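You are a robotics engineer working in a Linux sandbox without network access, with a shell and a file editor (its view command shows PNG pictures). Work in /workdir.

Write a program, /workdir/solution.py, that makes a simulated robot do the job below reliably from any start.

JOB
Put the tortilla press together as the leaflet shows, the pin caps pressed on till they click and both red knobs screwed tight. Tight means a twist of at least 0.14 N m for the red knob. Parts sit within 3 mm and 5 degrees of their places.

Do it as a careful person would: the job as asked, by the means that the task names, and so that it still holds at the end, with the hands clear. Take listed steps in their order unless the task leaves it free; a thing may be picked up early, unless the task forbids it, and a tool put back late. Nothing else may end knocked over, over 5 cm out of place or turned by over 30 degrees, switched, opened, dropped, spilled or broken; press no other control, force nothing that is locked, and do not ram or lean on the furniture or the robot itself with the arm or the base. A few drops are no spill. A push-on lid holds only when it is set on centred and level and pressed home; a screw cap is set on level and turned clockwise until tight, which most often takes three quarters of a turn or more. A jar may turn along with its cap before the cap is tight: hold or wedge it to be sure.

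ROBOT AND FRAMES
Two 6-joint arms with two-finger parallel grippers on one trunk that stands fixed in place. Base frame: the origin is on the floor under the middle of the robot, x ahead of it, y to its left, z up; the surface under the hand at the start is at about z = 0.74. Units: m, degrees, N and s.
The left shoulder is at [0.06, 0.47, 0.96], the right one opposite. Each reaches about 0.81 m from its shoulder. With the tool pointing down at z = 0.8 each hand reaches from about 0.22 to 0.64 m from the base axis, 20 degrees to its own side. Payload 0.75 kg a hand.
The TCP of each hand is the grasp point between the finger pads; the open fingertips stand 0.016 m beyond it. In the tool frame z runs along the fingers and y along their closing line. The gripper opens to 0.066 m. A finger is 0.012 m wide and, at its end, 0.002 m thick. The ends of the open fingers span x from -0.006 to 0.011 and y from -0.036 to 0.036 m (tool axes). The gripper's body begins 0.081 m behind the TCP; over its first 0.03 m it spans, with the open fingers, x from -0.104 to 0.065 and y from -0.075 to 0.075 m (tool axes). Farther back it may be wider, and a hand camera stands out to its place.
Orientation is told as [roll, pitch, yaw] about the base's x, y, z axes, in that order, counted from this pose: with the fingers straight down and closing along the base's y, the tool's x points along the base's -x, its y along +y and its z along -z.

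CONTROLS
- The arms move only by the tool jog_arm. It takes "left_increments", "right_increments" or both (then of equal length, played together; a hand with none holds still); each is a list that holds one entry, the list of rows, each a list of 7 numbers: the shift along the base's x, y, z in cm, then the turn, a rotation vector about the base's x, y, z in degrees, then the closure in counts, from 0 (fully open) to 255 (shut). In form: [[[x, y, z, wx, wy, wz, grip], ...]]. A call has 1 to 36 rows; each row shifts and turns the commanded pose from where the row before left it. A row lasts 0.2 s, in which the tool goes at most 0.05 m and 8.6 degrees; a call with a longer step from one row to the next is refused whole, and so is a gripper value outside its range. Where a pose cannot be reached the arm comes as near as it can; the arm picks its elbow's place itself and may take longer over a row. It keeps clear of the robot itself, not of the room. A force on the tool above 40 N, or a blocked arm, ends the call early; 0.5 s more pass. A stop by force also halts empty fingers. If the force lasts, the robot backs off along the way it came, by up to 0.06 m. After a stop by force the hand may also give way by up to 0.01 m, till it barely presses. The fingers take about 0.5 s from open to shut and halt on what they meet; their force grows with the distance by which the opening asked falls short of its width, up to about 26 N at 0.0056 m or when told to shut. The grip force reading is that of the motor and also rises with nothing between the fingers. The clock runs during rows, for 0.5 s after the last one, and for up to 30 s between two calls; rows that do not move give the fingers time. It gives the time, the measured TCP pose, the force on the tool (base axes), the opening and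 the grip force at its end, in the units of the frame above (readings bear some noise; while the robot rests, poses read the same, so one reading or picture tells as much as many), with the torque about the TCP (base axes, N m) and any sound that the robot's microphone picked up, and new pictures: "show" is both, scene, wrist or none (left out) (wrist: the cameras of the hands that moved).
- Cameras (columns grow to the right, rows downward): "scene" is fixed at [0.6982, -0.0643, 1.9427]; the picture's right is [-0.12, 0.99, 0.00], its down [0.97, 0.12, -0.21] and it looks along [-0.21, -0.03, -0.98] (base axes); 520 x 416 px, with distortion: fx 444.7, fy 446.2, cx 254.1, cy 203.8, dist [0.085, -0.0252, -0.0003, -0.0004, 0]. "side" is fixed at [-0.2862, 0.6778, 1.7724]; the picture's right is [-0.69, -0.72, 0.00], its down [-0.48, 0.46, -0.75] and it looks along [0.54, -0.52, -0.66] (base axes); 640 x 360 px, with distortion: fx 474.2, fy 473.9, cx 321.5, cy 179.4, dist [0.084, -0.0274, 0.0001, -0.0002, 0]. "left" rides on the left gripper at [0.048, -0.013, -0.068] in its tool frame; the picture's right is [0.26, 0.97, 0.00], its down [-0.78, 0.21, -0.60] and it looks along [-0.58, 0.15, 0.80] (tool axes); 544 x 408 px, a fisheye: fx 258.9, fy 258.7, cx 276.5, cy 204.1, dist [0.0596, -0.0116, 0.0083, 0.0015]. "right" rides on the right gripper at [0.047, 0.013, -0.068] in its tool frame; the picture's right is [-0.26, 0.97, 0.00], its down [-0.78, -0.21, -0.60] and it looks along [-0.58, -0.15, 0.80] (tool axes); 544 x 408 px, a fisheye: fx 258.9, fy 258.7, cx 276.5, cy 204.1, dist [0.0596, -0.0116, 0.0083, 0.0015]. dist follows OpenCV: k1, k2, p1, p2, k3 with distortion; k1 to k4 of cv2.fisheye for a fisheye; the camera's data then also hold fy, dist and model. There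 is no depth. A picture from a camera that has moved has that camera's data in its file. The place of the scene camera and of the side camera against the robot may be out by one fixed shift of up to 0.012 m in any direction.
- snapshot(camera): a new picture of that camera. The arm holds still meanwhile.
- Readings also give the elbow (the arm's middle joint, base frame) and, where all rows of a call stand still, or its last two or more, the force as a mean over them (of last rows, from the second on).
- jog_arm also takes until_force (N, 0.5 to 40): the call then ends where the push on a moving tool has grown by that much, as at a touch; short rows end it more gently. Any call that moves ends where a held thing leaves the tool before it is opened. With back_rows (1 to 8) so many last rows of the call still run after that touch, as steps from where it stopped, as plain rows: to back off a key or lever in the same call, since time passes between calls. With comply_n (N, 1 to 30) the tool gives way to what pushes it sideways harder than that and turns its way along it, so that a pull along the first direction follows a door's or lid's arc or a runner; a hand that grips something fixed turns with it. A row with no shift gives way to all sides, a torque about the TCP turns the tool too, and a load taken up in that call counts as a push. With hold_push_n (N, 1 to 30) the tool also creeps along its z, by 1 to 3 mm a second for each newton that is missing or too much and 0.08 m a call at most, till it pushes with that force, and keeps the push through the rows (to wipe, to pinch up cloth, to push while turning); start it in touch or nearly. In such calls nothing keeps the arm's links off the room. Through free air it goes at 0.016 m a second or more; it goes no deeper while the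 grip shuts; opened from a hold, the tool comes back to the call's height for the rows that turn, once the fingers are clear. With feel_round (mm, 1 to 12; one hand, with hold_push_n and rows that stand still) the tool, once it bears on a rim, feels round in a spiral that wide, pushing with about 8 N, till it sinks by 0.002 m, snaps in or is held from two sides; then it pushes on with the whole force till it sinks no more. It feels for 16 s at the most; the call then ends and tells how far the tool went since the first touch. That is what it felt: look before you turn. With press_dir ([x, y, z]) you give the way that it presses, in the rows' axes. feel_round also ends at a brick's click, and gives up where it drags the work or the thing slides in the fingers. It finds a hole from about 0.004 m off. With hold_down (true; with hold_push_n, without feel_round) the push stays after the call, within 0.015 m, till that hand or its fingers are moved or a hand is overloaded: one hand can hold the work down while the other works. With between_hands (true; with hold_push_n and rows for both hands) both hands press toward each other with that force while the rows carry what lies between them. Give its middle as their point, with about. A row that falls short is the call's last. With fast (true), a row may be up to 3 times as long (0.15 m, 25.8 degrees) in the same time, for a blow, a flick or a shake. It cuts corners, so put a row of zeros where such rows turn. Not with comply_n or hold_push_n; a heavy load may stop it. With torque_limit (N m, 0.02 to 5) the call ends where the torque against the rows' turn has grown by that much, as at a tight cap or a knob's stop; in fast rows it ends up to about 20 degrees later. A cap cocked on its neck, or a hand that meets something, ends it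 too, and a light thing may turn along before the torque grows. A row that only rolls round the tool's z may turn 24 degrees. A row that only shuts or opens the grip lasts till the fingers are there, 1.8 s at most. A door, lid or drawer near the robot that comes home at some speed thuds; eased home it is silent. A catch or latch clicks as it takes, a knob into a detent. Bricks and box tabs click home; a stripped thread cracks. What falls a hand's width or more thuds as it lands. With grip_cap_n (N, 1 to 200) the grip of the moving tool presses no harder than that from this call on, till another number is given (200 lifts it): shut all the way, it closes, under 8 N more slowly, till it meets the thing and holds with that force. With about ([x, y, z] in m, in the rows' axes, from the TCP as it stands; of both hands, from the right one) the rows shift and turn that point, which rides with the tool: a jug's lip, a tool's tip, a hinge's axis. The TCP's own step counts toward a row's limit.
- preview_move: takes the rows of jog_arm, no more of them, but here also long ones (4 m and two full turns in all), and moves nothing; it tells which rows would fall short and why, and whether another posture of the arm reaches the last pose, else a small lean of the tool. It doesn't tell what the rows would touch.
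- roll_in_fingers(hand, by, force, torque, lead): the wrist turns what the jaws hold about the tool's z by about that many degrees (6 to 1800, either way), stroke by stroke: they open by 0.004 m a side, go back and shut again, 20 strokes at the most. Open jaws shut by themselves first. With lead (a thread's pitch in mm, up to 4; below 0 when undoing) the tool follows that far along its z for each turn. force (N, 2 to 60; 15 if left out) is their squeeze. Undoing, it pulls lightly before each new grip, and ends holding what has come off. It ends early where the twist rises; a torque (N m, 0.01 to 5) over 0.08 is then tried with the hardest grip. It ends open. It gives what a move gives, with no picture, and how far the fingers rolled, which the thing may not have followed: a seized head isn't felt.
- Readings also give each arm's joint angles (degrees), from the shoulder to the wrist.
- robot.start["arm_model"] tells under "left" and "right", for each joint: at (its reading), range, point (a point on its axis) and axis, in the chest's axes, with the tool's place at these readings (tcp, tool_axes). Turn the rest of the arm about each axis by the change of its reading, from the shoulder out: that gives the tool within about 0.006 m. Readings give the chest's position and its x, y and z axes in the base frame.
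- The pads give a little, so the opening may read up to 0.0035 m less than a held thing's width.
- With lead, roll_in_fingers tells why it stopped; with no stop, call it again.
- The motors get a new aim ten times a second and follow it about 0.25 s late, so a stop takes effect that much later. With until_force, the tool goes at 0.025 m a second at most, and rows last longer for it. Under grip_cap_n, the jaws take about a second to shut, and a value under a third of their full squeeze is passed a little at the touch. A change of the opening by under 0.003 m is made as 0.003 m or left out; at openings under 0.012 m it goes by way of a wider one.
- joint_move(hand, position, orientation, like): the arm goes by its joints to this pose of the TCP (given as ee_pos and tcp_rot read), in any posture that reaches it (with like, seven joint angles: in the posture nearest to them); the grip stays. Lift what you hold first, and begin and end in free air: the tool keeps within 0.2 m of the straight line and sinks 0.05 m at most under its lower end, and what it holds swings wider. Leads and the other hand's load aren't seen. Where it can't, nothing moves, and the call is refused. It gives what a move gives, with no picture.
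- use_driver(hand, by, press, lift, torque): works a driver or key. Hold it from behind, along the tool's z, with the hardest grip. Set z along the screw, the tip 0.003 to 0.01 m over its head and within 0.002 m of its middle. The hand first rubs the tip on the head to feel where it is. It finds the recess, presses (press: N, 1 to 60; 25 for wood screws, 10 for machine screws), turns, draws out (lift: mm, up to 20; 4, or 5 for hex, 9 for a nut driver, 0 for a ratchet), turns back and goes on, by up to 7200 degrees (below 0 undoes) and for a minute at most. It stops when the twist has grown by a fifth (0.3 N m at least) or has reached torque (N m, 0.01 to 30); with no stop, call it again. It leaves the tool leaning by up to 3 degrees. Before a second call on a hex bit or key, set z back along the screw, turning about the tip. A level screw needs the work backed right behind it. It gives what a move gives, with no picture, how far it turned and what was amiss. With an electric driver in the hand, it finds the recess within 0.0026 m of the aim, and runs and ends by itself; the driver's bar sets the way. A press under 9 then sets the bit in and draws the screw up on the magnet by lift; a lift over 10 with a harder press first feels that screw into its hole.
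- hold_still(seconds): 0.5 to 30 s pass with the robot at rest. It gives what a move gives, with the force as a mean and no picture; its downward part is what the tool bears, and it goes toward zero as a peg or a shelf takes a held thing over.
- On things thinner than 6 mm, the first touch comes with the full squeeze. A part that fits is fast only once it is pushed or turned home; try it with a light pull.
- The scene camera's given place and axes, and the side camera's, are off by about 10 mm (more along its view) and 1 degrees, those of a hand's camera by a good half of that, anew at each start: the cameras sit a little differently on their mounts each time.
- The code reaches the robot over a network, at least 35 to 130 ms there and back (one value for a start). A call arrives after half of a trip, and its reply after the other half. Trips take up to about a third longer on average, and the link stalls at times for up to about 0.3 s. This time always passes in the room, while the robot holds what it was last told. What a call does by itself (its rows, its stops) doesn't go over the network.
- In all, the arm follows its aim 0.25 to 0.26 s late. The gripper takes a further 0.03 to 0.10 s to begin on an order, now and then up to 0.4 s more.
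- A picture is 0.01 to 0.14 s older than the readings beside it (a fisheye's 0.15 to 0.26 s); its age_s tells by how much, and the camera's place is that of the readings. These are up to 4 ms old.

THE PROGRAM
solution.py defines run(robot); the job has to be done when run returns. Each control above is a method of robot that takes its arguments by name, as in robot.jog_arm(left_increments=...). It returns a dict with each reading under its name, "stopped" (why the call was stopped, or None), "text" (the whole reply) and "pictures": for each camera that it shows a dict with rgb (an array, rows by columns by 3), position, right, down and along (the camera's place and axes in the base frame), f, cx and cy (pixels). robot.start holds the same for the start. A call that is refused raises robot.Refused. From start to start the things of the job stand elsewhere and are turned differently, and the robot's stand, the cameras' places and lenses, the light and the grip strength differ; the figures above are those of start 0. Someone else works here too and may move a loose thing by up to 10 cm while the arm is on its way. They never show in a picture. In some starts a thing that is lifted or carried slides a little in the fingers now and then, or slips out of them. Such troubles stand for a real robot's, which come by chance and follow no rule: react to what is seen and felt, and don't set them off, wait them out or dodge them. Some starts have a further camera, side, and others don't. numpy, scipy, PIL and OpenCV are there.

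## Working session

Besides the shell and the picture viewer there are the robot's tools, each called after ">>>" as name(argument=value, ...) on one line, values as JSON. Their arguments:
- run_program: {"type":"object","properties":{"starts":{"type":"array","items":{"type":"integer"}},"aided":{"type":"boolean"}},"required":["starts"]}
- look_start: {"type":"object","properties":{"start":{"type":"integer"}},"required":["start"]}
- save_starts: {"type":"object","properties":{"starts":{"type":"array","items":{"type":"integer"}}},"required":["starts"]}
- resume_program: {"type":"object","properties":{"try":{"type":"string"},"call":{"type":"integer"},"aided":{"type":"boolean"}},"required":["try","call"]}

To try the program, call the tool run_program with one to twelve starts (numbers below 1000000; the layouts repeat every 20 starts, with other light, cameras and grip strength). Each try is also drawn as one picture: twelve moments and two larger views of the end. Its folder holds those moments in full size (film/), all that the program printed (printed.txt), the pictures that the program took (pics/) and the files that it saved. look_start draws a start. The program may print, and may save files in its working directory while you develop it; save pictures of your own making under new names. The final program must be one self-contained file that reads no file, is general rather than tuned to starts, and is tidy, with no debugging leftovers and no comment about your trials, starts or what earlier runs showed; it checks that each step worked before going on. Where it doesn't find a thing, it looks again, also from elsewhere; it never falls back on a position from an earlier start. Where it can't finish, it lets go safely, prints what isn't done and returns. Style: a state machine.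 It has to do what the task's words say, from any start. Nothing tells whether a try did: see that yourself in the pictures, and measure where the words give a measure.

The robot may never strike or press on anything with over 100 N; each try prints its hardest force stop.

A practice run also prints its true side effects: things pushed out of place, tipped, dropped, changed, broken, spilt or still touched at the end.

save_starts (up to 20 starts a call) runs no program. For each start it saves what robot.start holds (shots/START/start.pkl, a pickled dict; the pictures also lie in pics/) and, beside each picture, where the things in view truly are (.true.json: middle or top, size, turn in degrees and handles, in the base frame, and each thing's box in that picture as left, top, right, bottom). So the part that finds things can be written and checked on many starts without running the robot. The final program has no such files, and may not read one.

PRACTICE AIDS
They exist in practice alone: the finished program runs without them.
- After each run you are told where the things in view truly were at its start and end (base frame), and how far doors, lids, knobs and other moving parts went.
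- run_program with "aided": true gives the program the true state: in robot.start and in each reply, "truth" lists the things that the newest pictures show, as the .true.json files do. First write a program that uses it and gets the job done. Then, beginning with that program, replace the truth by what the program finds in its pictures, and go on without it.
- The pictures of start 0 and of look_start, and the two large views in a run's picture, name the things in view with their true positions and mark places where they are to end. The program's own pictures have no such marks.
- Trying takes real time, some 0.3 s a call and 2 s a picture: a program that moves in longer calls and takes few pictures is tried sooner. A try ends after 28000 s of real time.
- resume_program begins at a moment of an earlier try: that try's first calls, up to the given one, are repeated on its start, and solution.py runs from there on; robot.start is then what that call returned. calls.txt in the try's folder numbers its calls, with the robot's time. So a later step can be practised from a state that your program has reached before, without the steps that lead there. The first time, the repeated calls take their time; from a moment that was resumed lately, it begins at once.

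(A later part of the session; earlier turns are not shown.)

```bash
cd /workdir; cat src/g_plan.py
```

```text
# ---------------------------------------------------------------- planning

NEVER = 1000.0
LOOSE = ("plate", "lever", "tall", "short", "pin", "knob", "cap")


class Grasp:
    """A way to hold a part: the tool's pose in the part's frame. Only some are fit for mounting the part."""

    def __init__(self, point, closing, lean, width, cost, mounts=True, tilt=0):
        z = turn(closing, lean) @ -Z
        R = turn(X, tilt) @ np.c_[np.cross(closing, z), closing, z]
        self.point, self.width, self.cost, self.mounts = np.array(point) / 1000, width / 1000, cost, mounts
        self.tool = frame(self.point - R @ CONTACT, R)


def both_ways(*values):
    return sorted({*values, *(-v for v in values)})


def upright_grasps(*heights):
    return [Grasp((0, 0, height), closing, lean, width, cost + 1.5 * k + (lean / 30) ** 2, abs(lean) < 50)
            for closing, width, cost in ((X, 30, 0), (Y, 20, 3)) for k, height in enumerate(heights)
            for lean in both_ways(0, 15, 25, 35, 45, 55)]


def bar_grasps(point):
    return [Grasp(point, Y * s, lean, 30, (lean / 22) ** 2) for s in (1, -1) for lean in both_ways(0, 10, 20, 30, 40)]


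def drag_grasps(places, height):
    """Along a bar that stays on the table; the hand may also tilt across it, to reach farther."""
    return [Grasp((x, 0, height), Y * s, lean, 31 + abs(tilt) / 7, (lean / 25) ** 2 + abs(tilt) / 4, False, tilt)
            for x in places for s in (1, -1) for lean in both_ways(0, 20, 40) for tilt in both_ways(0, 10, 20)]


def axial_grasps(point, toward):
    """For parts that are pushed home along their x axis: the hand leans that way."""
    return [Grasp(point, Y * s, -toward * lean * s, 22, ((lean - 32) / 12) ** 2 if lean > 22 else 1, lean > 22)
            for s in (1, -1) for lean in (-45, -20, 0, 15, 26, 32, 39, 48)]


GRASPS = {
    "tall": upright_grasps(62, 88), "short": upright_grasps(57),
    "plate": bar_grasps((9, 0, 28)), "lever": bar_grasps((1, 0, 14)),
    "pin": axial_grasps((-2, 0, 0), 1), "cap": axial_grasps((3, 0, 0), -1),
    "knob": [Grasp((-2, 0, 22), Y, 0, 34, 0)] + [Grasp((lean / 40, 0, 22 + abs(lean) / 14), Y, lean, 34, (lean / 30) ** 2, False)
                                                 for lean in both_ways(18, 35, 43, 48, 51, 54)],
}
DRAG_GRASPS = {
    "base": [Grasp((x, 0, 26), Y * s, lean, 40, (lean / 15) ** 2) for x in (118, -118) for s in (1, -1) for lean in both_ways(0, 15, 25)],
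    "plate": drag_grasps((-45, 9, 65), 34),
    "lever": drag_grasps((-110, -60, 0, 60, 100), 17),
}
DRAG_FORCES = {"base": 6.0, "plate": 1.5, "lever": 0.5}
ALIKE = {kind: np.array([frame(R=turn(axis, 360 * k / count)) for k in range(count)]) for kind, axis, count in (
    ("tall", Z, 2), ("short", Z, 2), ("plate", Z, 1), ("lever", Z, 1), ("pin", X, 24), ("cap", X, 8), ("knob", Z, 30))}


def backed(T, distance):
    """Tool poses drawn back, half along the fingers and half upward."""
    T = np.array(T)
    T[..., :3, 3] += unit(Z - T[..., :3, 2]) * distance
    return T


def lifted(T, height):
    T = np.array(T)
    T[..., 2, 3] += height
    return T


def strain(chain, q):
    """How awkward postures are."""
    margin = chain.margin(q)
    return np.where(margin < -4, NEVER, (np.maximum(20 - margin, 0) / 10) ** 2 + 4 * np.maximum(-margin, 0))


def crowding(gap, least=0.001):
    return np.where(gap < least, NEVER, np.maximum(0.012 - gap, 0) * 200)


class Station:
    """Where a part is taken or put: `ways` holds, for each variant, the part's poses from its rest to free air.
    `costs` tells for each side, grasp and variant how well it suits."""

    def __init__(self, world, kind, ways, extra=0.0, cost=0.0, sides=SIDES):
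        self.world, self.kind, self.ways, self.cost, self.checked = world, kind, ways, cost, False
        tools = ways[None] @ np.array([g.tool for g in GRASPS[kind]])[:, None, None]
        tools = np.concatenate([backed(tools[:, :, :1], 0.05), tools], 2)
        level = np.abs(tools[:, :, 1, 2, 1]) < 0.3
        self.costs, self.q = np.full((2,) + level.shape, NEVER), np.zeros((2,) + tools.shape[:3] + (6,))
        for k, side in enumerate(SIDES):
            if side in sides:
                chain = world.chains[side]
                self.q[k, level] = chain.solve(tools[level])
                smooth = np.abs(np.diff(self.q[k], axis=2)).max((2, 3)) < 1.0
                cost = strain(chain, self.q[k]).max(2) + extra + 10 * np.abs(tools[:, :, 1, 2, 1])
                self.costs[k] = np.where(level & smooth, cost, NEVER)

    @classmethod
    def resting(cls, world, kind, T, skews=(0,), **options):
        """A free-standing part. With skews, it may also be taken a little askew, and turns as the fingers shut."""
        middle = apply(T, SHAPES[kind].bound[:3])
        poses = np.vstack([turned(T, Z, skew, middle) @ ALIKE[kind] for skew in skews])
        extra = np.repeat(np.abs(skews) * 0.3, len(ALIKE[kind]))
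        return cls(world, kind, np.stack([poses, lifted(poses, 0.03)], 1), extra, **options)

    def check(self, ignore):
        """Add what the surroundings cost."""
        for k, side in enumerate(SIDES):
            obstacles = Obstacles(self.world, side, ignore, other_arm=False)
            for g, grasp in enumerate(GRASPS[self.kind]):
                live = self.costs[k, g] < NEVER
                if live.any():
                    q = self.q[k, g, live]
                    gap = obstacles.of_arm(q.reshape(-1, 6), grasp.width + 0.016).reshape(len(q), -1)
                    self.costs[k, g, live] += crowding(gap.min(1))
        self.checked = True

    def mounting(self):
        """What it costs each side and grasp to mount the part here."""
        return self.costs.min(2) + [g.cost if g.mounts else NEVER for g in GRASPS[self.kind]]


class Carry:
    """One trip of a part in a hand: how it is taken, and to which poses it is brought."""

    def __init__(self, part, side, grasp, taken, way, mounts, cost):
        self.part, self.side, self.grasp, self.taken = part, side, grasp, taken
        self.way, self.mounts, self.cost = way, mounts, cost


class Drag:
    """A part's slide over the table through some poses, with the loose parts that are in the way."""

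    def __init__(self, part, side, grasp, poses, blockers, cost):
        self.part, self.side, self.grasp, self.poses, self.blockers, self.cost = part, side, grasp, poses, blockers, cost


class Planner:
    """Plans how parts get to their seats, by way of free places on the table where one grasp won't do.
    `reserved` is room to be kept free; `whim` is how freely it strays from the best grasp."""

    def __init__(self, world):
        self.world, self.rng = world, world.rng
        self.reserved, self.whim = [], 0.2

    def free_places(self, part, nearby=False, count=140):
        world, rest = self.world, RESTS[part.kind][0]
        xy = self.rng.uniform((0.22, -0.56), (0.66, 0.56), (900, 2))
        xy[::3] = self.rng.uniform((0.22, -0.2), (0.5, 0.2), (300, 2))
        yaws = self.rng.uniform(0, 360, len(xy))
        if nearby:
            xy = part.pose()[:2, 3] + self.rng.normal(size=xy.shape) * 0.11
            yaws = heading(part.pose()[:3, 0]) + self.rng.normal(size=len(xy)) * 40
        poses = np.array([flat(x, y, yaw) @ rest for (x, y), yaw in zip(xy, yaws)])
        points = carried(poses, part.shape.points[::max(1, len(part.shape.points) // 60)])
        gap = Obstacles(world, "left", [part], other_arm=False).of_points(points, table=False)
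        room = Obstacles(world, "left", world.parts, False, self.reserved).of_points(points, table=False)
        good = np.flatnonzero((gap > 0.022) & (room > 0.008) & (points[..., 1].max(1) < 0.58))[:count]
        fees = (30 if part.kind == "pin" else 6) + (0.05 - gap) * 200 + (0.05 - room) * 80 + self.rng.uniform(0, 0.5, len(gap))
        return [Station.resting(world, part.kind, poses[i], cost=fees[i]) for i in good]

    def carry(self, part, seat, ignore=(), aside=False):
        """The next trip toward the seat, or None. With `aside` the part is only to be put out of the way."""
        kind, ignore = part.kind, [part, *ignore]
        grasps, skews = GRASPS[kind], (0, 12, -12, 22, -22) if kind in ("tall", "short") else (0,)
        origin = Station.resting(self.world, kind, part.pose(), skews)
        origin.check(ignore)
        holding, mounting = np.array([g.cost for g in grasps]), seat.mounting() + self.rng.uniform(0, self.whim, len(grasps))
        direct = origin.costs.min(2) + mounting + NEVER * aside
        places = self.free_places(part) if direct.min() > 9 and origin.costs.min() < NEVER else []
        chain, cost = [], direct.min()
        choice = np.unravel_index(np.argmin(direct), direct.shape)
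        while places:
            trip = self.by_way_of(places, origin.costs.min(2), holding, mounting, aside)
            unchecked = [p for p in trip[1] if not p.checked]
            if trip[0] >= cost:
                break
            if not unchecked:
                cost, chain, choice = trip
                break
            for place in unchecked:
                place.check(ignore)
        note("carry", kind, "cost %.1f" % cost, "direct %.1f" % direct.min(), choice, [p.ways[0, 0, :2, 3] for p in chain])  #D
        if cost >= NEVER:
            return None
        goal = chain[0] if chain else seat
        return Carry(part, SIDES[choice[0]], grasps[choice[1]], inv(part.pose()) @ origin.ways[np.argmin(origin.costs[choice]), 0],
                     goal.ways[np.argmin(goal.costs[choice])], not chain, cost)

    def hold(self, part, sides):
        """The best way to take hold of a part that is in its seat: (side, grasp, turn of the part)."""
        grasps, station = GRASPS[part.kind], Station.resting(self.world, part.kind, part.pose(), sides=sides)
        station.check([part])
        costs = station.mounting() + self.rng.uniform(0, self.whim, len(grasps))
        choice = np.unravel_index(np.argmin(costs), costs.shape)
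        if costs[choice] >= NEVER:
            raise Trouble(f"no hand can get at the {part.kind}")
        return SIDES[choice[0]], grasps[choice[1]], inv(part.pose()) @ station.ways[np.argmin(station.costs[choice]), 0]

    def way_down(self, arm):
        """The poses by which a hand can put what it holds on a free place."""
        choice = SIDES.index(arm.side), GRASPS[arm.held.kind].index(arm.grasp)
        places = sorted(self.free_places(arm.held), key=lambda p: p.cost + p.costs[choice].min())
        for place in places[:25]:
            place.check([arm.held])
        place = min(places[:25], key=lambda p: p.cost + p.costs[choice].min(), default=None)
        if place is None or place.costs[choice].min() >= NEVER:
            raise Trouble(f"there is no place to put the {arm.held.kind} down")
        return place.ways[np.argmin(place.costs[choice])]

    def haul(self, part, seat):
        """A drag to a free place from which the part can be taken to the seat, or None."""
        places = self.free_places(part, nearby=True) + self.free_places(part)
        goals = [(p.ways[0, 0], p.cost + (p.costs.min(2) + seat.mounting()).min() + 20 * norm((p.ways[0, 0] - part.pose())[:3, 3]))
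                 for p in places]
        goals = [goal for goal in sorted(goals, key=lambda goal: goal[1])[:25] if goal[1] < NEVER]
        return self.drag(part, goals, 1200) if goals else None

    @staticmethod
    def by_way_of(places, taking, holding, mounting, aside):
        """The cheapest way over one or two of the places: (cost, places, first side and grasp)."""
        at = np.array([p.costs.min(2).ravel() for p in places])
        fees, hold = np.array([p.cost for p in places]), np.tile(holding, 2) * 0.5
        last = fees + np.minimum((at + mounting.ravel()).min(1), 60 if aside else NEVER)
        onward = at + hold + last[:, None]
        second = fees + (at + onward.min(0)).min(1)
        first = at + hold + np.minimum(last, second)[:, None] + taking.ravel()
        p, g = np.unravel_index(np.argmin(first), first.shape)
        chain = [places[p]]
        if second[p] < last[p]:
            chain.append(places[np.argmin(onward[:, np.argmin(at[p] + onward.min(0))])])
        return first[p, g], chain, np.unravel_index(g, taking.shape)

    def loose_parts(self):
        return [p for p in self.world.parts if p.known and p.kind in LOOSE and p.parent is None]

    def gap(self, part, poses, shape):
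        """How near a shape comes to a part in any of these poses."""
        return Obstacles(self.world, "left", (), False, only=part).of_points(carried(poses, shape.points), table=False).min()

    def drag(self, part, goals, tries=600):
        """The best way found to slide a part to one of the (pose, cost) goals, or None."""
        world, start, u = self.world, part.pose(), np.linspace(0, 1, 13)
        others, options = [p for p in self.loose_parts() if p is not part], []
        holds = [(side, grasp) for side, chain in world.chains.items() for grasp in DRAG_GRASPS[part.kind]
                 if chain.margin(chain.solve(np.array([start @ grasp.tool, backed(start @ grasp.tool, 0.055)]))).min() > 0]
        for _ in range(tries * bool(holds)):
            (goal, fee), (side, grasp) = goals[self.rng.integers(len(goals))], holds[self.rng.integers(len(holds))]
            a, b = apply(start, grasp.point), apply(goal, grasp.point)
            bulge = self.rng.normal(size=3) * (0.2, 0.2, 0) * norm(b - a)
            held = a + u[:, None] * (b - a) + (4 * u * (1 - u))[:, None] * bulge
            swing = wrap(heading(goal[:3, 0]) - heading(start[:3, 0])) * (u + self.rng.uniform(-0.8, 0.8) * u * (1 - u))
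            poses = np.tile(np.eye(4), (len(u), 1, 1))
            poses[:, :3, :3] = spin(2, np.radians(swing)) @ start[:3, :3]
            poses[:, :3, 3] = held - poses[:, :3, :3] @ grasp.point
            fee += grasp.cost + 12 * twisting(poses, grasp.point, part.shape.bound[3]) + abs(swing[-1]) / 45
            q = world.chains[side].solve(np.vstack([backed(poses[:1] @ grasp.tool, 0.05), poses @ grasp.tool]))
            cost = fee + strain(world.chains[side], q).max()
            if cost < NEVER and np.abs(np.diff(q, axis=0)).max() < 1:
                options.append((cost, side, grasp, poses, q))
        best = None
        note("drag options", part.kind, len(goals), len(holds), len(options))  #D
        for cost, side, grasp, poses, q in sorted(options, key=lambda o: o[0])[:120]:
            if best and cost > best.cost:
                break
            rim = carried(poses, part.shape.P[part.shape.rank < 220 / len(part.shape.P)])

            def gaps(obstacles):
                return np.minimum(obstacles.of_points(rim, table=False), obstacles.of_arm(q[1:], grasp.width + 0.01, table=False))

            fixed = gaps(Obstacles(world, side, [part, *others], other_arm=False))
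            if fixed.min() > min(0.012, fixed[0] - 0.001):
                near = [(p, gaps(Obstacles(world, side, other_arm=False, only=p))) for p in others]
                blockers = [p for p, gap in near if gap.min() < min(0.016, max(gap[0] - 0.001, 0.005))]
                cost += 100 * max(0.04 - fixed[3:].min(), 0) + sum(9 if p.shape.bound[3] > 0.1 else 3 for p in blockers)
                if not best or cost < best.cost:
                    best = Drag(part, side, grasp, poses, blockers, cost)
        return best

    def viewpoint(self, arm, targets, toward=None, distance=0.17, extra=()):
        """A pose from which the hand's camera sees these points, if possible from the direction `toward`:
        (cost, pose)."""
        world, count, targets = self.world, 500, np.atleast_2d(targets)
        tools = np.array([frame(R=tool_axes(*angles)) for angles in self.rng.uniform((-180, -20, -25), (180, 60, 25), (count, 3))])
        sight = tools[:, :3, :3] @ unit(np.array([-0.3, 0.08 * arm.sign, 1]))
        far = distance * self.rng.uniform(0.85, 1.2, count) * np.where(np.arange(count) % 3, 1, 1.7)
        eyes = targets.mean(0) - sight * far[:, None]
        tools[:, :3, 3] = eyes - tools[:, :3, :3] @ world.cameras[arm.side].local[:3, 3]
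        q = arm.chain.solve(tools)
        cost = 0.5 * strain(arm.chain, q) + 4 * far / distance + 0.4 * np.abs(q - arm.posture()).max(1)
        if toward is not None:
            cost += 8 * (1 + sight @ unit(toward))
        order = [k for k in np.argsort(cost)[:80] if cost[k] < 100]
        if not order:
            return NEVER, None
        obstacles = Obstacles(world, arm.side, extra=extra)
        gaps = obstacles.of_arm(q[order], arm.opening, arm.load())
        for k, gap in zip(order, gaps):
            view = frame(-eyes[k])
            rays = targets - eyes[k]
            hits = cast_all([(s, view @ T) for s, T in obstacles.solids], unit(rays))[0]
            cost[k] += NEVER * (gap < 0.022) + 10 * np.mean(hits < norm(rays, axis=1) - 0.012)
        k = min(order, key=lambda k: cost[k])
        return cost[k], tools[k]


def twisting(poses, point, radius):
    """The hardest twist on the fingers while a flat thing slides along these poses, as a share of its worst."""
    shift = np.diff(poses[:, :2, 3], axis=0)
    swing = np.diff(np.unwrap(np.arctan2(poses[:, 1, 0], poses[:, 0, 0]))) * radius
    arm = (poses[:-1, :3, :3] @ point)[:, :2] / radius
    moment = swing - (arm[:, 0] * shift[:, 1] - arm[:, 1] * shift[:, 0])
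    return np.max(np.abs(moment) / (np.hypot(norm(shift, axis=1), swing) + 1e-6))
```

```bash
cd /workdir; cat src/h_skills.py
```

```text
# ---------------------------------------------------------------- looking, taking and putting

SURVEY = ((0.34, 0.16, 0.95, -45, 10), (0.48, 0.21, 0.95, -90, 20), (0.33, 0.13, 0.97, 20, 0),
          (0.45, 0.30, 0.98, 0, 22), (0.30, 0.38, 0.95, -15, -12), (0.42, 0.36, 0.96, -55, 5))


def about(point, origin, sigma):
    """Covariance at a frame's origin of shifts, and of turns about another point."""
    A = np.block([[np.eye(3), cross_matrix(point - origin)], [np.zeros((3, 3)), np.eye(3)]]) * sigma
    return A @ A.T


def swung(T, a, b, centre):
    """T turned about `centre` the shortest way that takes the direction a to b."""
    axis = np.cross(a, b)
    return turned(T, unit(axis), math.degrees(math.atan2(norm(axis), a @ b)), centre)


class Skills:
    """What the hands can do with loose parts."""

    def __init__(self, robot):
        self.rig = Rig(robot)
        self.world, self.arms = self.rig.world, self.rig.arms
        self.planner, self.base = Planner(self.world), self.world.of_kind("base")[0]

    def other(self, arm):
        return self.arms[SIDES[arm.side == "left"]]

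    def park(self):
        """Bring both hands home; one that is hemmed in goes last."""
        for arm in sorted(self.arms.values(), key=lambda arm: arm.route(arm.solve(arm.home), FULL_OPENING) is None):
            arm.park()

    def look(self, *cameras):
        """Take pictures and follow all parts in them. Returns the parts that were seen."""
        seen, world = set(), self.world
        self.pictures = self.rig.shoot(*cameras)
        for picture in self.pictures:
            before = dev_before(world)  #D
            fits = world.observe(picture, sorted(world.parts[1:], key=lambda p: p.parent in world.hands.values()))
            seen |= {part for part, edges in fits.items() if edges.taken}
            dev_overlay(world, picture, fits, before)  #D
        return seen

    def sweep(self, jitter=0.0):
        """Pictures of the whole table from both hands."""
        pictures = []
        for place in SURVEY:
            x, y, z, yaw, lean = place + self.world.rng.uniform(-1, 1, 5) * (0.02, 0.01, 0, 25, 4) * jitter
            goals = {arm: frame((x, y * arm.sign, z), tool_axes(yaw * arm.sign, lean)) for arm in self.arms.values()}
            self.rig.play({arm: arm.rows(arm.between(arm.posture(), arm.solve(T))) for arm, T in goals.items()})
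            pictures += self.rig.shoot(*SIDES)
        return pictures

    def watch(self, targets, toward=None, arms=None, distance=0.17, extra=()):
        """Bring a free hand's camera to where it sees these points. Returns the arm, or None."""
        options = [(*self.planner.viewpoint(arm, targets, toward, distance, extra), arm) for arm in arms or self.arms.values()]
        cost, T, arm = min(options, key=lambda option: option[0])
        note("watch", arm.side, "%.1f" % cost)  #D
        if cost >= NEVER or arm.route(arm.solve(T), arm.opening) is None:
            return None
        arm.travel(T)
        return arm

    def sight(self, arm, part):
        """Look at a part with this hand's camera, to be sure where it is."""
        for _ in range(2):
            if part in self.look(arm.side):
                return
            if part.doubt >= 2:
                break
        part.doubt = max(part.doubt, 2)
        raise Trouble(f"the {part.kind} isn't where it was")

    def reach_for(self, arm, part, grasp, taken=np.eye(4), spare=0.018):
        """Bring the open fingers round a part, and shut them."""
        direction = part.pose()[:3, 0]

        def target():
            if part.pose()[:3, 0] @ direction < 0:
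                raise Trouble(f"the {part.kind} lies the other way round")
            return part.pose() @ taken @ grasp.tool

        arm.travel(backed(target(), 0.055), grasp.width + spare)
        self.sight(arm, part)
        arm.line(backed(target(), 0.022))
        self.sight(arm, part)
        arm.settle(backed(target(), 0.022), 0.002)
        arm.line(target(), 0.008)
        arm.settle(target(), 0.0012, tries=2)
        arm.grip(0.0)
        note("gripped", part.kind, "%.1f" % (arm.width() * 1000), "force", self.rig.reply[arm.side + "_gripper_force"])  #D
        if not -0.0055 < arm.width() - grasp.width < 0.003:
            self.let_go(arm, grasp.width + spare)
            self.world.loosen(part, TABLE_PLAY)
            raise Trouble(f"the {part.kind} wasn't gripped squarely")

    def grab(self, arm, part, grasp, taken):
        """Take hold of a part; from now on it is followed in the hand's frame."""
        askew = min(angle(taken, alike) for alike in ALIKE[part.kind]) > 5
        self.reach_for(arm, part, grasp, taken, 0.028 if askew else 0.018)
        local = inv(arm.pose()) @ part.pose() @ taken
        local = swung(local, local[:3, :3] @ grasp.tool[:3, 1], Y, apply(local, grasp.point))
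        local = shifted(local, -Y * apply(local, grasp.point)[1])
        self.world.put(part, arm.node, local, self.in_fingers(part, local, (3 if askew else 1.2, 0.6, 1.0), (0.8, 1.5, 1.2)),
                       self.in_fingers(part, local, (3, 0.2, 3), (1, 6, 1)))
        arm.held, arm.grasp = part, grasp

    def pick_up(self, arm, part, grasp, taken):
        self.grab(arm, part, grasp, taken)
        arm.unsettle(part.shape.bound[3] * 4)
        arm.line(lifted(arm.pose(), 0.03))
        self.check_hold(arm)

    @staticmethod
    def in_fingers(part, local, mm, degrees):
        cover = about(CONTACT, local[:3, 3], sigmas(mm, degrees))
        if part.kind in ("knob", "pin"):
            axis = np.r_[0, 0, 0, local[:3, 2 if part.kind == "knob" else 0]]
            keep = np.eye(6) - np.outer(axis, axis)
            cover = keep @ cover @ keep
        return cover

    def check_hold(self, arm):
        if arm.width() < arm.grasp.width - 0.008:
            raise Trouble(f"the {arm.held.kind} slipped out of the {arm.side} hand")

    def bring(self, arm, T):
        """Carry the held part to the pose T. It may slide in the fingers on the way."""
        arm.travel(T @ inv(arm.held.local))
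        self.check_hold(arm)
        self.world.loosen(arm.held, self.in_fingers(arm.held, arm.held.local, (0.6, 0.1, 0.6), (0.2, 1.2, 0.2)))

    def align(self, arm, goal, cameras, tolerance=0.001, point=np.zeros(3), needed=(), tries=4):
        """Look and correct until a point of the held part is where the pose goal() puts it."""
        part, missing = arm.held, {arm.held, *needed}
        for attempt in range(tries):
            missing -= self.look(*cameras)
            if any(p.doubt >= 2 for p in missing):
                break
            T, spot = goal() @ inv(part.local), apply(part.local, point)
            error = arm.error(T, spot)
            note("align", part.kind, attempt, "%.1f" % (error * 1000), twist_to(arm.pose(), T) * np.r_[[1000] * 3, [57.3] * 3], [p.kind for p in missing])  #D
            if error > tolerance:
                arm.line(T)
                arm.settle(T, tolerance, spot)
            if error < 3 * tolerance and not missing:
                return
        if missing:
            raise Trouble("can't make out the " + " and the ".join(p.kind for p in missing))

    def let_go(self, arm, opening, force=np.zeros(3)):
        arm.relax(force)
        arm.grip(min(opening, FULL_OPENING))
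        arm.line(backed(arm.pose(), 0.05))

    def release(self, arm, parent, local, sigma, play=TABLE_PLAY, force=np.zeros(3)):
        """Open the hand, leaving the held part at this pose in the parent's frame."""
        part = arm.held
        arm.unsettle(part.shape.bound[3] * 4)
        self.world.put(part, parent, local, sigma, play)
        arm.held = None
        self.let_go(arm, arm.grasp.width + 0.016, force)
        return part

    def put_down(self, arm, way):
        self.bring(arm, way[-1])
        self.align(arm, lambda: lifted(way[0], 0.012), [arm.side], 0.003, tries=2)
        arm.line(lifted(way[0], -0.001) @ inv(arm.held.local), 0.005, free=False)
        T = arm.held.pose()
        part = self.release(arm, None, shifted(way[0], (T - way[0])[:3, 3] * (1, 1, 0)), sigmas((2, 2, 0.2), (0.1, 0.1, 3)))
        self.sight(arm, part)

    def slide(self, drag):
        """Drag a heavy or distant part over the table."""
        arm, part, grasp, poses, force = self.arms[drag.side], drag.part, drag.grasp, drag.poses, DRAG_FORCES[drag.part.kind]
        self.reach_for(arm, part, grasp, spare=0.010)
        hold = inv(part.pose()) @ arm.pose()
        offset = twist_to(poses[0], part.pose()) * (1, 1, 0, 0, 0, 1)
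        stops = [arm.solve(nudged(T, offset * u) @ hold) for T, u in zip(poses, np.linspace(1, 0, len(poses)))]
        count = math.ceil(max(np.sum(norm(np.diff(poses[:, :3, 3], axis=0), axis=1)) / 0.008, angle(poses[0], poses[-1]) / 2.5)) + 4
        path = np.array([np.interp(eased(count), np.linspace(0, 1, len(stops)), q) for q in np.transpose(stops)]).T
        pulls = unit(np.gradient(arm.chain.pose(path)[:, :3, 3], axis=0)) * force * ramp(np.arange(count), -1, 3)[:, None]
        try:
            self.rig.play({arm: [row for q, pull in zip(path, pulls) for row in arm.rows([q], pull)]}, free=False)
        finally:
            T = arm.pose() @ inv(hold)
            self.world.put(part, None, flat(T[0, 3], T[1, 3], heading(T[:3, 0])),
                           about(T[:3, :3] @ grasp.point, 0, sigmas((5, 5, 0.2), (0.05, 0.05, 8))))
        self.let_go(arm, grasp.width + 0.010)
        self.sight(arm, part)
```

```bash
cd /workdir; cat src/j_job.py
```

```text
# ---------------------------------------------------------------- the job

WORK_X, WORK_Y = 0.38, 0.0
ELBOW_ROOM = Shape([(block((-185, -125, 0), (185, 125, 200)), OTHER)])
MOST_ATTEMPTS, MOST_SETBACKS = 18, 40


def leaflet_steps(world):
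    """The seats in the leaflet's order. In the base's frame the short uprights are at +x and the front is at -y."""
    (base,), (plate,), (lever,) = (world.of_kind(kind) for kind in ("base", "plate", "lever"))
    short, tall = ([Seat(f"{kind} upright", kind, base, (x, y, 0), lead=(0, 0, 15)) for y in (-SLOT_Y, SLOT_Y)]
                   for kind, x in (("short", SLOT_X), ("tall", -SLOT_X)))
    steps, knobs = short + tall, []
    for part, uprights, place, hole, stud in ((plate, short, (0, 0, 32), (110, 0, 32), PLATE_STUD),
                                              (lever, tall, (16, 0, 78), (-126, 0, 13), LEVER_STUD)):
        bar = Seat(part.kind, part.kind, base, place, lead=hole, needs=uprights)
        x, z = uprights[0].local[0, 3] * 1000, place[2] + hole[2] + (part is lever)
        pin = Seat(f"{part.kind}'s pin", "pin", base, (x, -42.5, z), 90, (93, 0, 0), ["left"], [bar, *uprights])
        steps += [bar, pin, Seat(f"{part.kind}'s cap", "cap", base, (x, 47, z), 90, (-9, 0, 0), ["right"], [pin])]
        knobs.append(Seat(f"{part.kind}'s knob", "knob", part, stud, needs=[bar]))
    return steps + knobs


class Job(Fitter):
    """The state machine. Each state is a method that returns the next state."""

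    def __init__(self, robot):
        super().__init__(robot)
        self.seats = leaflet_steps(self.world)
        self.work, self.base_ready = flat(WORK_X, WORK_Y, 180), False
        self.seat = self.move = self.arm = None
        self.furthest = self.attempts = self.setbacks = self.final_checks = 0

    def run(self, state="survey"):
        while state != "end":
            dev_checkpoint(self, state)  #D
            try:
                state = getattr(self, state)()
            except (Trouble, ValueError, ArithmeticError, cv2.error) as trouble:
                print(f"Setback: {trouble}.")
                dev_trouble()  #D
                self.setbacks, self.attempts = self.setbacks + 1, self.attempts + 1
                self.planner.whim = 2.0
                exhausted = self.setbacks > MOST_SETBACKS or self.attempts > MOST_ATTEMPTS + 3
                state = "end" if state == "give_up" else "give_up" if exhausted else "recover"
        undone = [seat.name for seat in self.seats if not seat.done]
        print("Not done: " + ", ".join(undone) + "." if undone else "The press is put together.")

    def survey(self):
        """Calibrate the arms and cameras on the base, and find all parts."""
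        world, leaflet = self.world, self.world.parts[0]
        self.rig.unfold()
        pictures = self.rig.shoot("scene")
        world.doubt_calibration()
        for part in world.parts:
            part.known &= part.parent is not None or part is self.base and self.base_ready
        finder = Finder(world, pictures)
        for part, area in ((self.base, (0.2, 0.75, -0.35, 0.3)), (leaflet, TABLE_AREA)):
            T = part.pose() if part.known else finder.candidate(part.kind, area)[0]
            if T is not None:
                world.put(part, None, T, sigmas((20, 20, 0.3), (0.1, 0.1, 4)))
        finder = Finder(world, pictures + self.sweep(min(self.setbacks, 1)))
        if not self.base.known:
            finder.find(["base"])
        finder.calibrate(self.base)
        leaflet.known = False
        finder.renew()
        finder.find_all(fallen=self.setbacks > 0)
        return "take_stock"

    def take_stock(self):
        """With the hands out of the way, see whether everything is still there, and choose what to do next."""
        self.park()
        if not self.rig.in_step:
            self.rig.unfold()
        self.look("scene")
        self.forget_missing()
        progress = self.base_ready + sum(seat.done for seat in self.seats)
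        if progress > self.furthest:
            self.furthest, self.attempts, self.planner.whim = progress, 0, 0.2
        self.attempts += 1
        self.seat = seat = next((seat for seat in self.seats if not seat.done), None)
        if self.attempts > MOST_ATTEMPTS:
            return "give_up"
        if self.attempts == MOST_ATTEMPTS * 2 // 3:
            return "survey"
        if seat is None:
            return "check"
        if not all(part.known for part in self.world.parts if part.kind in ("base", seat.kind)) or self.vanished:
            return "search"
        if not self.base_ready:
            return "place_base"
        if seat.part:
            return "regrip"
        if not all(joined.inspected for joined in seat.needs if joined.kind in ("short", "tall", "plate", "lever")):
            return "inspect"
        return "plan"

    def forget_missing(self):
        """Parts that the pictures keep speaking against count as lost."""
        self.vanished = [part for part in self.world.parts if part.known and part.doubt >= (2 if part.parent is None else 6)]
        for part in self.vanished:
            part.known, part.parent = False, None
            for seat in self.seats:
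                if seat.part is part:
                    seat.part, seat.done = None, False
        if not self.base.known and not any(seat.part for seat in self.seats):
            self.base_ready = False

    def search(self):
        note("missing", [p.kind for p in self.world.parts if not p.known])  #D
        before = self.base.pose()
        Finder(self.world, self.rig.shoot("scene") + self.sweep(1.0)).find_all(fallen=True)
        if self.base.pose()[:3, 0] @ before[:3, 0] < 0:
            self.base.local = self.base.local @ frame(R=turn(Z, 180))
        for seat, part in itertools.product(self.seats, self.planner.loose_parts()):
            if part.parent is None and self.base_ready and not seat.part and self.lies_in(seat, part):
                seat.part = part
                self.world.put(part, seat.host, self.seated_pose(seat, part), seat.play, seat.play)
        return "take_stock"

    @staticmethod
    def lies_in(seat, part):
        """Whether a part is so far in this seat that it will stay."""
        return (seat.kind == part.kind and -0.008 < seat.out(part) < seat.stays and seat.aside(part) < 0.005
                and angle(seat.goal(part, 0.0), part.pose()) < 15)

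    def place_base(self):
        """Bring the base to where both hands reach all round it, one end toward the robot."""
        if self.base.pose()[0, 0] > 0:
            self.base.local = self.base.local @ frame(R=turn(Z, 180))
        T = self.base.pose()
        note("base at", T[:2, 3], heading(T[:3, 0]))  #D
        if abs(T[0, 3] - WORK_X) < 0.015 and abs(T[1, 3] - WORK_Y) < 0.025 and abs(wrap(heading(T[:3, 0]), 180)) < 8:
            self.work, self.planner.reserved, self.base_ready = T, [(ELBOW_ROOM, T)], True
            return "plan"
        goals = [(flat(WORK_X + x, WORK_Y + y, yaw), 60 * abs(y)) for x in (-0.005, 0.005) for y in (-0.015, 0, 0.015) for yaw in (0, 180)]
        halfway = [(nudged(T, twist_to(T, goal) * 0.55), fee) for goal, fee in goals if angle(T, goal) < 100]
        drag = self.planner.drag(self.base, goals) or self.planner.drag(self.base, halfway)
        if not drag:
            raise Trouble("there is no way to bring the base within reach of both hands")
        return self.start_drag(drag)

    def start_drag(self, drag):
        note("drag %.1f" % drag.cost, drag.part.kind, drag.side, drag.grasp.point, drag.poses[-1][:2, 3], [p.kind for p in drag.blockers])  #D
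        self.planner.reserved = [(ELBOW_ROOM, self.work)] + [(drag.part.shape, T) for T in drag.poses]
        self.move = drag
        return self.start_moving(drag.blockers, aside=True) if drag.blockers else "drag"

    def station_for(self, part):
        """Where a part has to go in the end."""
        seat = next(s for s in self.seats if s.kind == part.kind and s.part is None)
        host = self.work if seat.host is self.base else self.work @ seat.needs[0].local
        return seat.station(self.world, host)

    def start_moving(self, parts, aside=False, stations=None, depth=0):
        """Choose how one of these parts gets nearer to one of the stations, or just out of the way: by a carry,
        else by a drag, else by first moving what is next to it."""
        options = [(part, station) for part in parts for station in stations or [self.station_for(part)]]
        carries = [(self.planner.carry(part, station, aside=aside), station) for part, station in options]
        if any(carry for carry, _ in carries):
            self.move, station = min((c for c in carries if c[0]), key=lambda c: c[0].cost)
            self.seat = stations[station] if stations else self.seat
            return "take"
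        for part, station in options * (depth < 2):
            drag = self.planner.haul(part, station) if part.kind in DRAG_GRASPS else None
            if drag and not (drag.blockers and aside):
                return self.start_drag(drag)
            near = [p for p in self.planner.loose_parts() if p is not part and self.planner.gap(p, part.pose()[None], part.shape) < 0.05]
            culprits = [p for p in near if self.planner.carry(part, station, [p], aside)]
            if culprits or near and self.planner.carry(part, station, near, aside):
                return self.start_moving(culprits or near, True, None, depth + 1)
        raise Trouble(f"no hand can get the {parts[0].kind}")

    def plan(self):
        """Choose the next move toward filling the next seat, or its twin."""
        seats = [seat for seat in self.seats if seat.part is None and seat.name == self.seat.name]
        parts = [part for part in self.planner.loose_parts() if part.kind == self.seat.kind]
        self.planner.reserved, stations = [(ELBOW_ROOM, self.base.pose())], {}
        for seat in seats:
            station, way = seat.station(self.world), np.array([seat.pose(out) for out in np.linspace(0, seat.depth + 0.02, 4)])
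            station.check(parts)
            room = 0.02 if station.mounting().min() < NEVER else 0.049
            blockers = [p for p in self.planner.loose_parts() if self.planner.gap(p, way, SHAPES[seat.kind]) < room]
            if blockers:
                return self.start_moving(blockers, aside=True)
            stations[station] = seat
        return self.start_moving(parts, stations=stations)

    def drag(self):
        self.slide(self.move)
        return "take_stock"

    def take(self):
        carry, self.arm = self.move, self.arms[self.move.side]
        self.pick_up(self.arm, carry.part, carry.grasp, carry.taken)
        if not carry.mounts:
            self.put_down(self.arm, carry.way)
            return "take_stock"
        self.bring(self.arm, carry.way[-1])
        return "fit"

    def regrip(self):
        """Take hold again of a part that isn't quite home."""
        side, grasp, taken = self.planner.hold(self.seat.part, self.seat.sides)
        self.arm = self.arms[side]
        self.grab(self.arm, self.seat.part, grasp, taken)
        return "fit"

    def fit(self):
        fit = {"short": self.fit_upright, "tall": self.fit_upright, "plate": self.fit_bar, "lever": self.fit_bar,
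               "pin": self.fit_pin, "cap": self.fit_cap, "knob": self.fit_knob}[self.seat.kind]
        self.seat.done = fit(self.arm, self.seat)
        self.seat.inspected = self.seat.done and self.seat.kind in ("plate", "lever")
        return "take_stock"

    def examine(self, seats, target):
        """Look closely at mounted parts with both hands' cameras."""
        for seat in seats:
            self.world.loosen(seat.part, seat.play * 0.6)
        arms = [arm for arm in self.arms.values() if self.watch([target], Z * 1.2 + Y * arm.sign, [arm])]
        for _ in range(2):
            self.look(*[arm.side for arm in arms] or ["scene"])
        for seat in seats:  #D
            note("examined", seat.name, dev_pose(seat, seat.part))  #D

    def inspect(self):
        """Nothing holds the parts in their seats before they are pinned: see that they haven't shifted."""
        seats = [seat for seat in self.seat.needs if not seat.inspected]
        self.examine(seats, np.mean([apply(seat.pose(), seat.lead) for seat in seats], 0) + Z * 0.02)
        for seat in seats:
            seat.done = seat.inspected = norm(seat.offset(seat.part, seat.lead)) < (0.0022 if seat.needs else 0.0018)
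        return "take_stock"

    def check(self):
        """Measure the finished press. A hinged group that has shifted is put right by its knob."""
        self.final_checks += 1
        for knob in self.seats[-2:]:
            bar = knob.needs[0]
            group = [bar, *bar.needs] + [seat for seat in self.seats if seat.name.startswith(bar.name + "'s")]
            self.examine(group, apply(bar.pose(), bar.lead * 0.8))
            self.park()
            worst = max(norm(seat.offset(seat.part, seat.part.shape.bound[:3])) for seat in (bar, *bar.needs))
            knob.done = worst < (0.0022 if self.final_checks < 3 else 0.003)
        return "take_stock" if self.final_checks < 4 and not all(seat.done for seat in self.seats) else "end"

    def recover(self):
        """Free the hands: what they hold stays in its seat if it is far enough in, and is put down if not."""
        for arm in self.arms.values():
            part = arm.held
            if part and arm.width() < arm.grasp.width - 0.008:
                arm.held, part.known, part.parent = None, False, None
            elif part:
                self.free_hand(arm, next((seat for seat in self.seats if seat.part is part), self.seat))
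                continue
            if Obstacles(self.world, arm.side).of_arm(arm.posture()[None], arm.width())[0] < 0.02:
                self.let_go(arm, arm.width() + 0.012)
        for seat in self.seats:
            if seat.part and seat.part.parent is not seat.host:
                seat.part, seat.done = None, False
        return "take_stock"

    def free_hand(self, arm, seat):
        part = arm.held
        if self.lies_in(seat, part):
            return self.leave(arm, seat)
        if seat.kind == part.kind and seat.out(part) < seat.depth and seat.aside(part) < 0.01:
            arm.line(shifted(arm.pose(), -seat.inward() * (seat.depth + 0.005 - seat.out(part))), 0.005, free=False)
        if seat.part is part:
            seat.part, seat.done = None, False
        if not self.other(arm).held:
            self.other(arm).park()
        return self.put_down(arm, self.planner.way_down(arm))

    def give_up(self):
        """Let go of whatever is still held, as low as it can be brought, and draw the hands back."""
        for arm in self.arms.values():
            if arm.held:
                drop = apply(arm.held.pose(), arm.held.shape.points)[:, 2].min() - TABLE
                below = Obstacles(self.world, arm.side, other_arm=False)
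                steps = np.array([arm.solve(lifted(arm.pose(), -d)) for d in np.linspace(0, drop, 30)])
                clear = np.cumprod(below.of_arm(steps, arm.width(), arm.load()) > 0.001).astype(bool)
                arm.follow(steps[clear] if clear.any() else steps[:1])
                arm.held.known, arm.held = False, None
                self.let_go(arm, FULL_OPENING)
        self.park()
        return "end"


def run(robot):
    return dev_run(robot)  #D
    Job(robot).run()
```

```bash
cd /workdir; cat src/d_world.py
```

```text
# ---------------------------------------------------------------- what is where

def sigmas(mm, degrees):
    return np.r_[np.broadcast_to(mm, 3) / 1000, np.radians(np.broadcast_to(degrees, 3))]


def cross_matrix(v):
    return np.array([[0, -v[2], v[1]], [v[2], 0, -v[0]], [-v[1], v[0], 0]])


SIDES = ("left", "right")
STATES = 6 * 26
JOINT_OFFSETS = np.radians([1.0, 0.6, 0.7, 2.8, 2.0, 3.0])
HAND_PLAY = sigmas(0.5, 0.2)
TABLE_PLAY = sigmas((5, 5, 0.05), (0.05, 0.05, 5))


class Node:
    """A frame with an uncertain pose in its parent's frame; it owns six states of the filter."""

    def __init__(self, slot, parent, local):
        self.states, self.parent, self.local = slice(6 * slot, 6 * slot + 6), parent, local

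    def pose(self):
        return self.parent.pose() @ self.local if self.parent else self.local

    def correct(self, local, change):
        self.local = nudged(local, change)

    def jacobian(self, point):
        J = self.parent.jacobian(point) if self.parent else np.zeros((6, STATES))
        R = self.parent.pose()[:3, :3] if self.parent else np.eye(3)
        lever = cross_matrix(self.pose()[:3, 3] - point)
        J[:, self.states] = np.block([[R, lever @ R], [np.zeros((3, 3)), R]])
        return J


class Flange(Node):
    """The tool where the joint readings and their unknown offsets put it."""

    def __init__(self, slot, chain):
        super().__init__(slot, None, np.zeros(6))
        self.chain, self.q, self.cached = chain, None, None

    def read(self, q):
        self.q, self.cached = q, None

    def pose(self):
        if self.cached is None:
            self.cached = self.chain.pose(self.q + self.local)
        return self.cached

    def correct(self, local, change):
        self.local, self.cached = local + change, None

    def jacobian(self, point):
        J = np.zeros((6, STATES))
        J[:, self.states] = self.chain.jacobian(self.q + self.local, point)
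        return J


class Part(Node):
    def __init__(self, slot, kind):
        super().__init__(slot, None, np.eye(4))
        self.kind, self.shape, self.known = kind, SHAPES[kind], False
        self.doubt, self.certainty, self.play = 0, 0.0, TABLE_PLAY


class World:
    """One Kalman filter over the arms' offsets, the cameras' places and the parts' poses."""

    KINDS = ("leaflet", "base", "plate", "lever", "rest", "tall", "tall", "short", "short",
             "pin", "pin", "knob", "knob", "cap", "cap")

    def __init__(self, start):
        self.rng = np.random.default_rng(0)
        self.P = np.zeros((STATES, STATES))
        slots = itertools.count()
        chest = np.array(start["chest position"])
        self.chains = {s: Chain(start["arm_model"][s], chest) for s in SIDES}
        self.flanges = {s: Flange(next(slots), self.chains[s]) for s in SIDES}
        self.hands = {s: Node(next(slots), self.flanges[s], np.eye(4)) for s in SIDES}
        self.state, self.tones, self.cameras = None, {}, {}
        self.set_state(self.read_state(start))
        for name, data in start["pictures"].items():
            axes = Rotation.from_matrix(np.c_[data["right"], data["down"], data["along"]])
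            given = frame(data["position"], axes.as_matrix())
            if name in SIDES:
                given = inv(self.flanges[name].pose()) @ given
            self.cameras[name] = Node(next(slots), self.hands.get(name), given)
        self.parts = [Part(next(slots), kind) for kind in self.KINDS]
        self.nodes = [*self.flanges.values(), *self.hands.values(), *self.cameras.values(), *self.parts]
        self.doubt_calibration()

    def of_kind(self, kind):
        return [p for p in self.parts if p.kind == kind]

    def read_state(self, reply):
        state = {}
        for s in SIDES:
            R = Rotation.from_euler("xyz", reply[s + "_tcp_rot"], degrees=True).as_matrix() @ TOOL_DOWN
            state[s] = (self.chains[s].read(reply[s + "_joint angles"], frame(reply[s + "_ee_pos"], R)),
                        reply[s + "_opening"])
        return state

    def set_state(self, state):
        """Take over joint readings. The farther an arm has moved, the less is known of its hand's play."""
        for s in SIDES:
            moved = np.abs(state[s][0] - self.state[s][0]).max() if self.state else 1.0
            kept, hand = math.exp(-moved / 0.25), self.hands[s]
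            self.flanges[s].read(state[s][0])
            hand.local = nudged(np.eye(4), kept * twist_to(np.eye(4), hand.local))
            self.P[hand.states] *= kept
            self.P[:, hand.states] *= kept
            self.loosen(hand, HAND_PLAY * math.sqrt(1 - kept ** 2))
        self.state = state

    def save(self):
        return self.P.copy(), [node.local for node in self.nodes]

    def restore(self, saved):
        self.P = saved[0].copy()
        for node, local in zip(self.nodes, saved[1]):
            node.correct(local, np.zeros(6))

    def loosen(self, node, sigma):
        """Add uncertainty: six standard deviations, or a covariance."""
        self.P[node.states, node.states] += np.diag(sigma ** 2) if sigma.ndim == 1 else sigma

    def reset(self, node, sigma):
        self.P[node.states] = self.P[:, node.states] = 0
        self.loosen(node, sigma)

    def put(self, part, parent, local, sigma, play=TABLE_PLAY):
        """Give a part a pose in its parent's frame; `play` is how it could shift there unnoticed."""
        part.parent, part.local, part.known, part.doubt, part.play = parent, local, True, 0, play
        self.reset(part, sigma)

    def doubt_calibration(self):
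        for s in SIDES:
            self.reset(self.flanges[s], JOINT_OFFSETS)
        for name, camera in self.cameras.items():
            R = camera.local[:3, :3]
            shift, tilt = ((4, 4, 9), 0.7) if name in SIDES else ((12, 12, 20), 1.2)
            axes = np.kron(np.eye(2), R) * sigmas(shift, tilt)
            self.reset(camera, axes @ axes.T)

    def picture(self, camera, data):
        picture = Picture(camera, data, self.state, self.tones.get(camera))
        picture.develop()
        self.tones[camera] = picture.tone
        return picture

    def posture(self, side):
        return self.flanges[side].q + self.flanges[side].local

    def arm_shapes(self, side, hand=None):
        """The arm's shapes with their poses: as it is, or with the hand at the given pose."""
        chain, half = self.chains[side], self.state[side][1] / 2
        hand, q = (self.hands[side].pose(), self.posture(side)) if hand is None else (hand, chain.solve(hand))
        links = ((chain.shoulder, q[1] + chain.bend), (chain.links(q)[1], q[1] + q[2]))
        return ([(PALM, hand)] + [(f, hand @ frame(Y * half * s)) for f, s in zip(FINGERS, (1, -1))]
                + [(LINK, frame(at, spin(2, q[0]) @ spin(1, pitch))) for at, pitch in links])

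    def scene_from(self, camera, without=()):
        """All known shapes with their poses in a camera's frame."""
        view = inv(self.cameras[camera].pose())
        things = [(p.shape, p.pose()) for p in self.parts if p.known and p not in without] + [(STAND, np.eye(4))]
        for side in SIDES:
            things += self.arm_shapes(side)[side == camera:]
        return [(shape, view @ T) for shape, T in things]

    def relation(self, camera, part):
        """A part's pose in a camera's frame, and how it changes with the states."""
        eye, T = self.cameras[camera].pose(), part.pose()
        J = part.jacobian(T[:3, 3]) - self.cameras[camera].jacobian(T[:3, 3])
        return inv(eye) @ T, np.kron(np.eye(2), eye[:3, :3].T) @ J

    def measure(self, picture, part):
        C, A = self.relation(picture.camera, part)
        if not picture.shows(picture.project(apply(C, part.shape.skin))).any():
            return None
        far = norm(apply(C, part.shape.bound[:3]))
        floor = np.diag(sigmas(0.1 + 0.8 * far, 0.1) ** 2)
        cover = A @ self.P @ A.T + floor
        fit = fit_shape(picture, part.shape, C, cover, self.scene_from(picture.camera, [part]), self.rng)
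        if fit is None:
            return None
        found, edges = fit
        soften = np.linalg.inv(np.eye(6) + edges.H @ floor)
        edges.H, edges.g, edges.pose = soften @ edges.H, soften @ edges.g, found
        pull = edges.H @ twist_to(C, found) + edges.g
        shift = cover @ np.linalg.solve(np.eye(6) + edges.H @ cover, pull)
        edges.surprise = math.sqrt(max(shift @ np.linalg.solve(cover, shift), 0))
        edges.doubtful = edges.support >= 20 and (edges.quality < 0.65 or edges.surprise > 4.5)
        return edges

    def absorb(self, camera, part, edges):
        """Iterated Kalman update with one fitted pose."""
        before, change = [n.local for n in self.nodes], np.zeros(STATES)
        for _ in range(4):
            C, A = self.relation(camera, part)
            gain = self.P @ A.T @ np.linalg.inv(np.eye(6) + edges.H @ A @ self.P @ A.T)
            step = gain @ (edges.H @ (twist_to(C, edges.pose) + A @ change) + edges.g) - change
            change += step
            for node, local in zip(self.nodes, before):
                node.correct(local, change[node.states])
            if np.abs(step).max() < 0.004:
                break
        self.P -= gain @ edges.H @ A @ self.P
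        self.P = (self.P + self.P.T) / 2

    def check_direction(self, picture, part):
        """Gather what the holes and studs tell about which end is which; turn the part round if it is wrong."""
        flip = frame(R=turn(Z, 180))
        C, scene = self.relation(picture.camera, part)[0], self.scene_from(picture.camera, [part])
        part.certainty += mark_contrast(picture, part.shape, C, scene)
        part.certainty -= mark_contrast(picture, part.shape, C @ flip, scene)
        if part.certainty < 0:
            part.local, part.certainty = part.local @ flip, -part.certainty

    def bare_share(self, picture, part):
        """How much of the place where a part should show is bare cloth."""
        C, shape = self.relation(picture.camera, part)[0], part.shape
        points, middle = apply(C, shape.skin), apply(C, shape.bound[:3])
        facing = -np.sum(unit(points) * unit(shape.skin_area @ C[:3, :3].T), 1) > 0.4
        points += unit(middle - points) * min(2 * norm(middle) / picture.focal[0], 0.006)
        uv = picture.project(points)
        use = facing & picture.shows(uv)
        use[use] = cast_all(self.scene_from(picture.camera, [part]), unit(points[use]))[0] > norm(points[use], axis=1)
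        return float(sample(picture.maps[CLOTH], uv[None, use]).mean()) if use.sum() > 0.3 * facing.sum() + 2 else 0.0

    def track(self, picture, part, may_shift):
        """Fit a part where it is expected; if that doesn't suit, allow for its having shifted."""
        edges = self.measure(picture, part)
        if may_shift and edges and edges.doubtful:
            firm = self.P.copy()
            self.loosen(part, part.play)
            again = self.measure(picture, part)
            needed = max(0.7, edges.quality + (0.15 if edges.surprise < 4.5 else -0.05))
            if again and again.support >= 20 and again.cornered and again.quality > needed:
                note("shifted", part.kind, picture.camera, "%.2f %.1f -> %.2f %.1f" % (edges.quality, edges.surprise, again.quality, again.surprise), twist_to(self.relation(picture.camera, part)[0], again.pose) * np.r_[[1000] * 3, [57.3] * 3])  #D
                return again
            self.P = firm
        return edges

    def learn(self, picture, part, edges):
        """Take over a fit if it is good enough."""
        edges.taken = edges.quality > 0.55 and edges.support >= 10 and edges.surprise < 6
        if edges.taken:
            self.absorb(picture.camera, part, edges)
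            part.doubt = 0
            if part.kind in ("lever", "cap") and part.parent is None:
                self.check_direction(picture, part)
        return edges

    def observe(self, picture, parts, trust=False):
        """Fit these parts in a picture, the doubtful ones last, and learn from the good fits. Returns the fits by
        part. A part hasn't shifted if something that is mounted on it is plainly still in its place."""
        fits, doubtful = {}, []
        for part in parts:
            edges = self.measure(picture, part) if part.known else None
            if edges and edges.doubtful and not trust:
                doubtful.append(part)
            elif edges:
                fits[part] = self.learn(picture, part, edges)
        for part in doubtful:
            anchored = any(p.parent is part and e.taken and e.support >= 40 and e.quality > 0.8 for p, e in fits.items())
            edges = self.track(picture, part, not anchored)
            if edges:
                fits[part] = self.learn(picture, part, edges)
        for part, edges in fits.items():
            if not edges.taken and not trust:
                part.doubt += 2 if self.bare_share(picture, part) > 0.3 else edges.support >= 25 and edges.quality < 0.3
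        return fits
```

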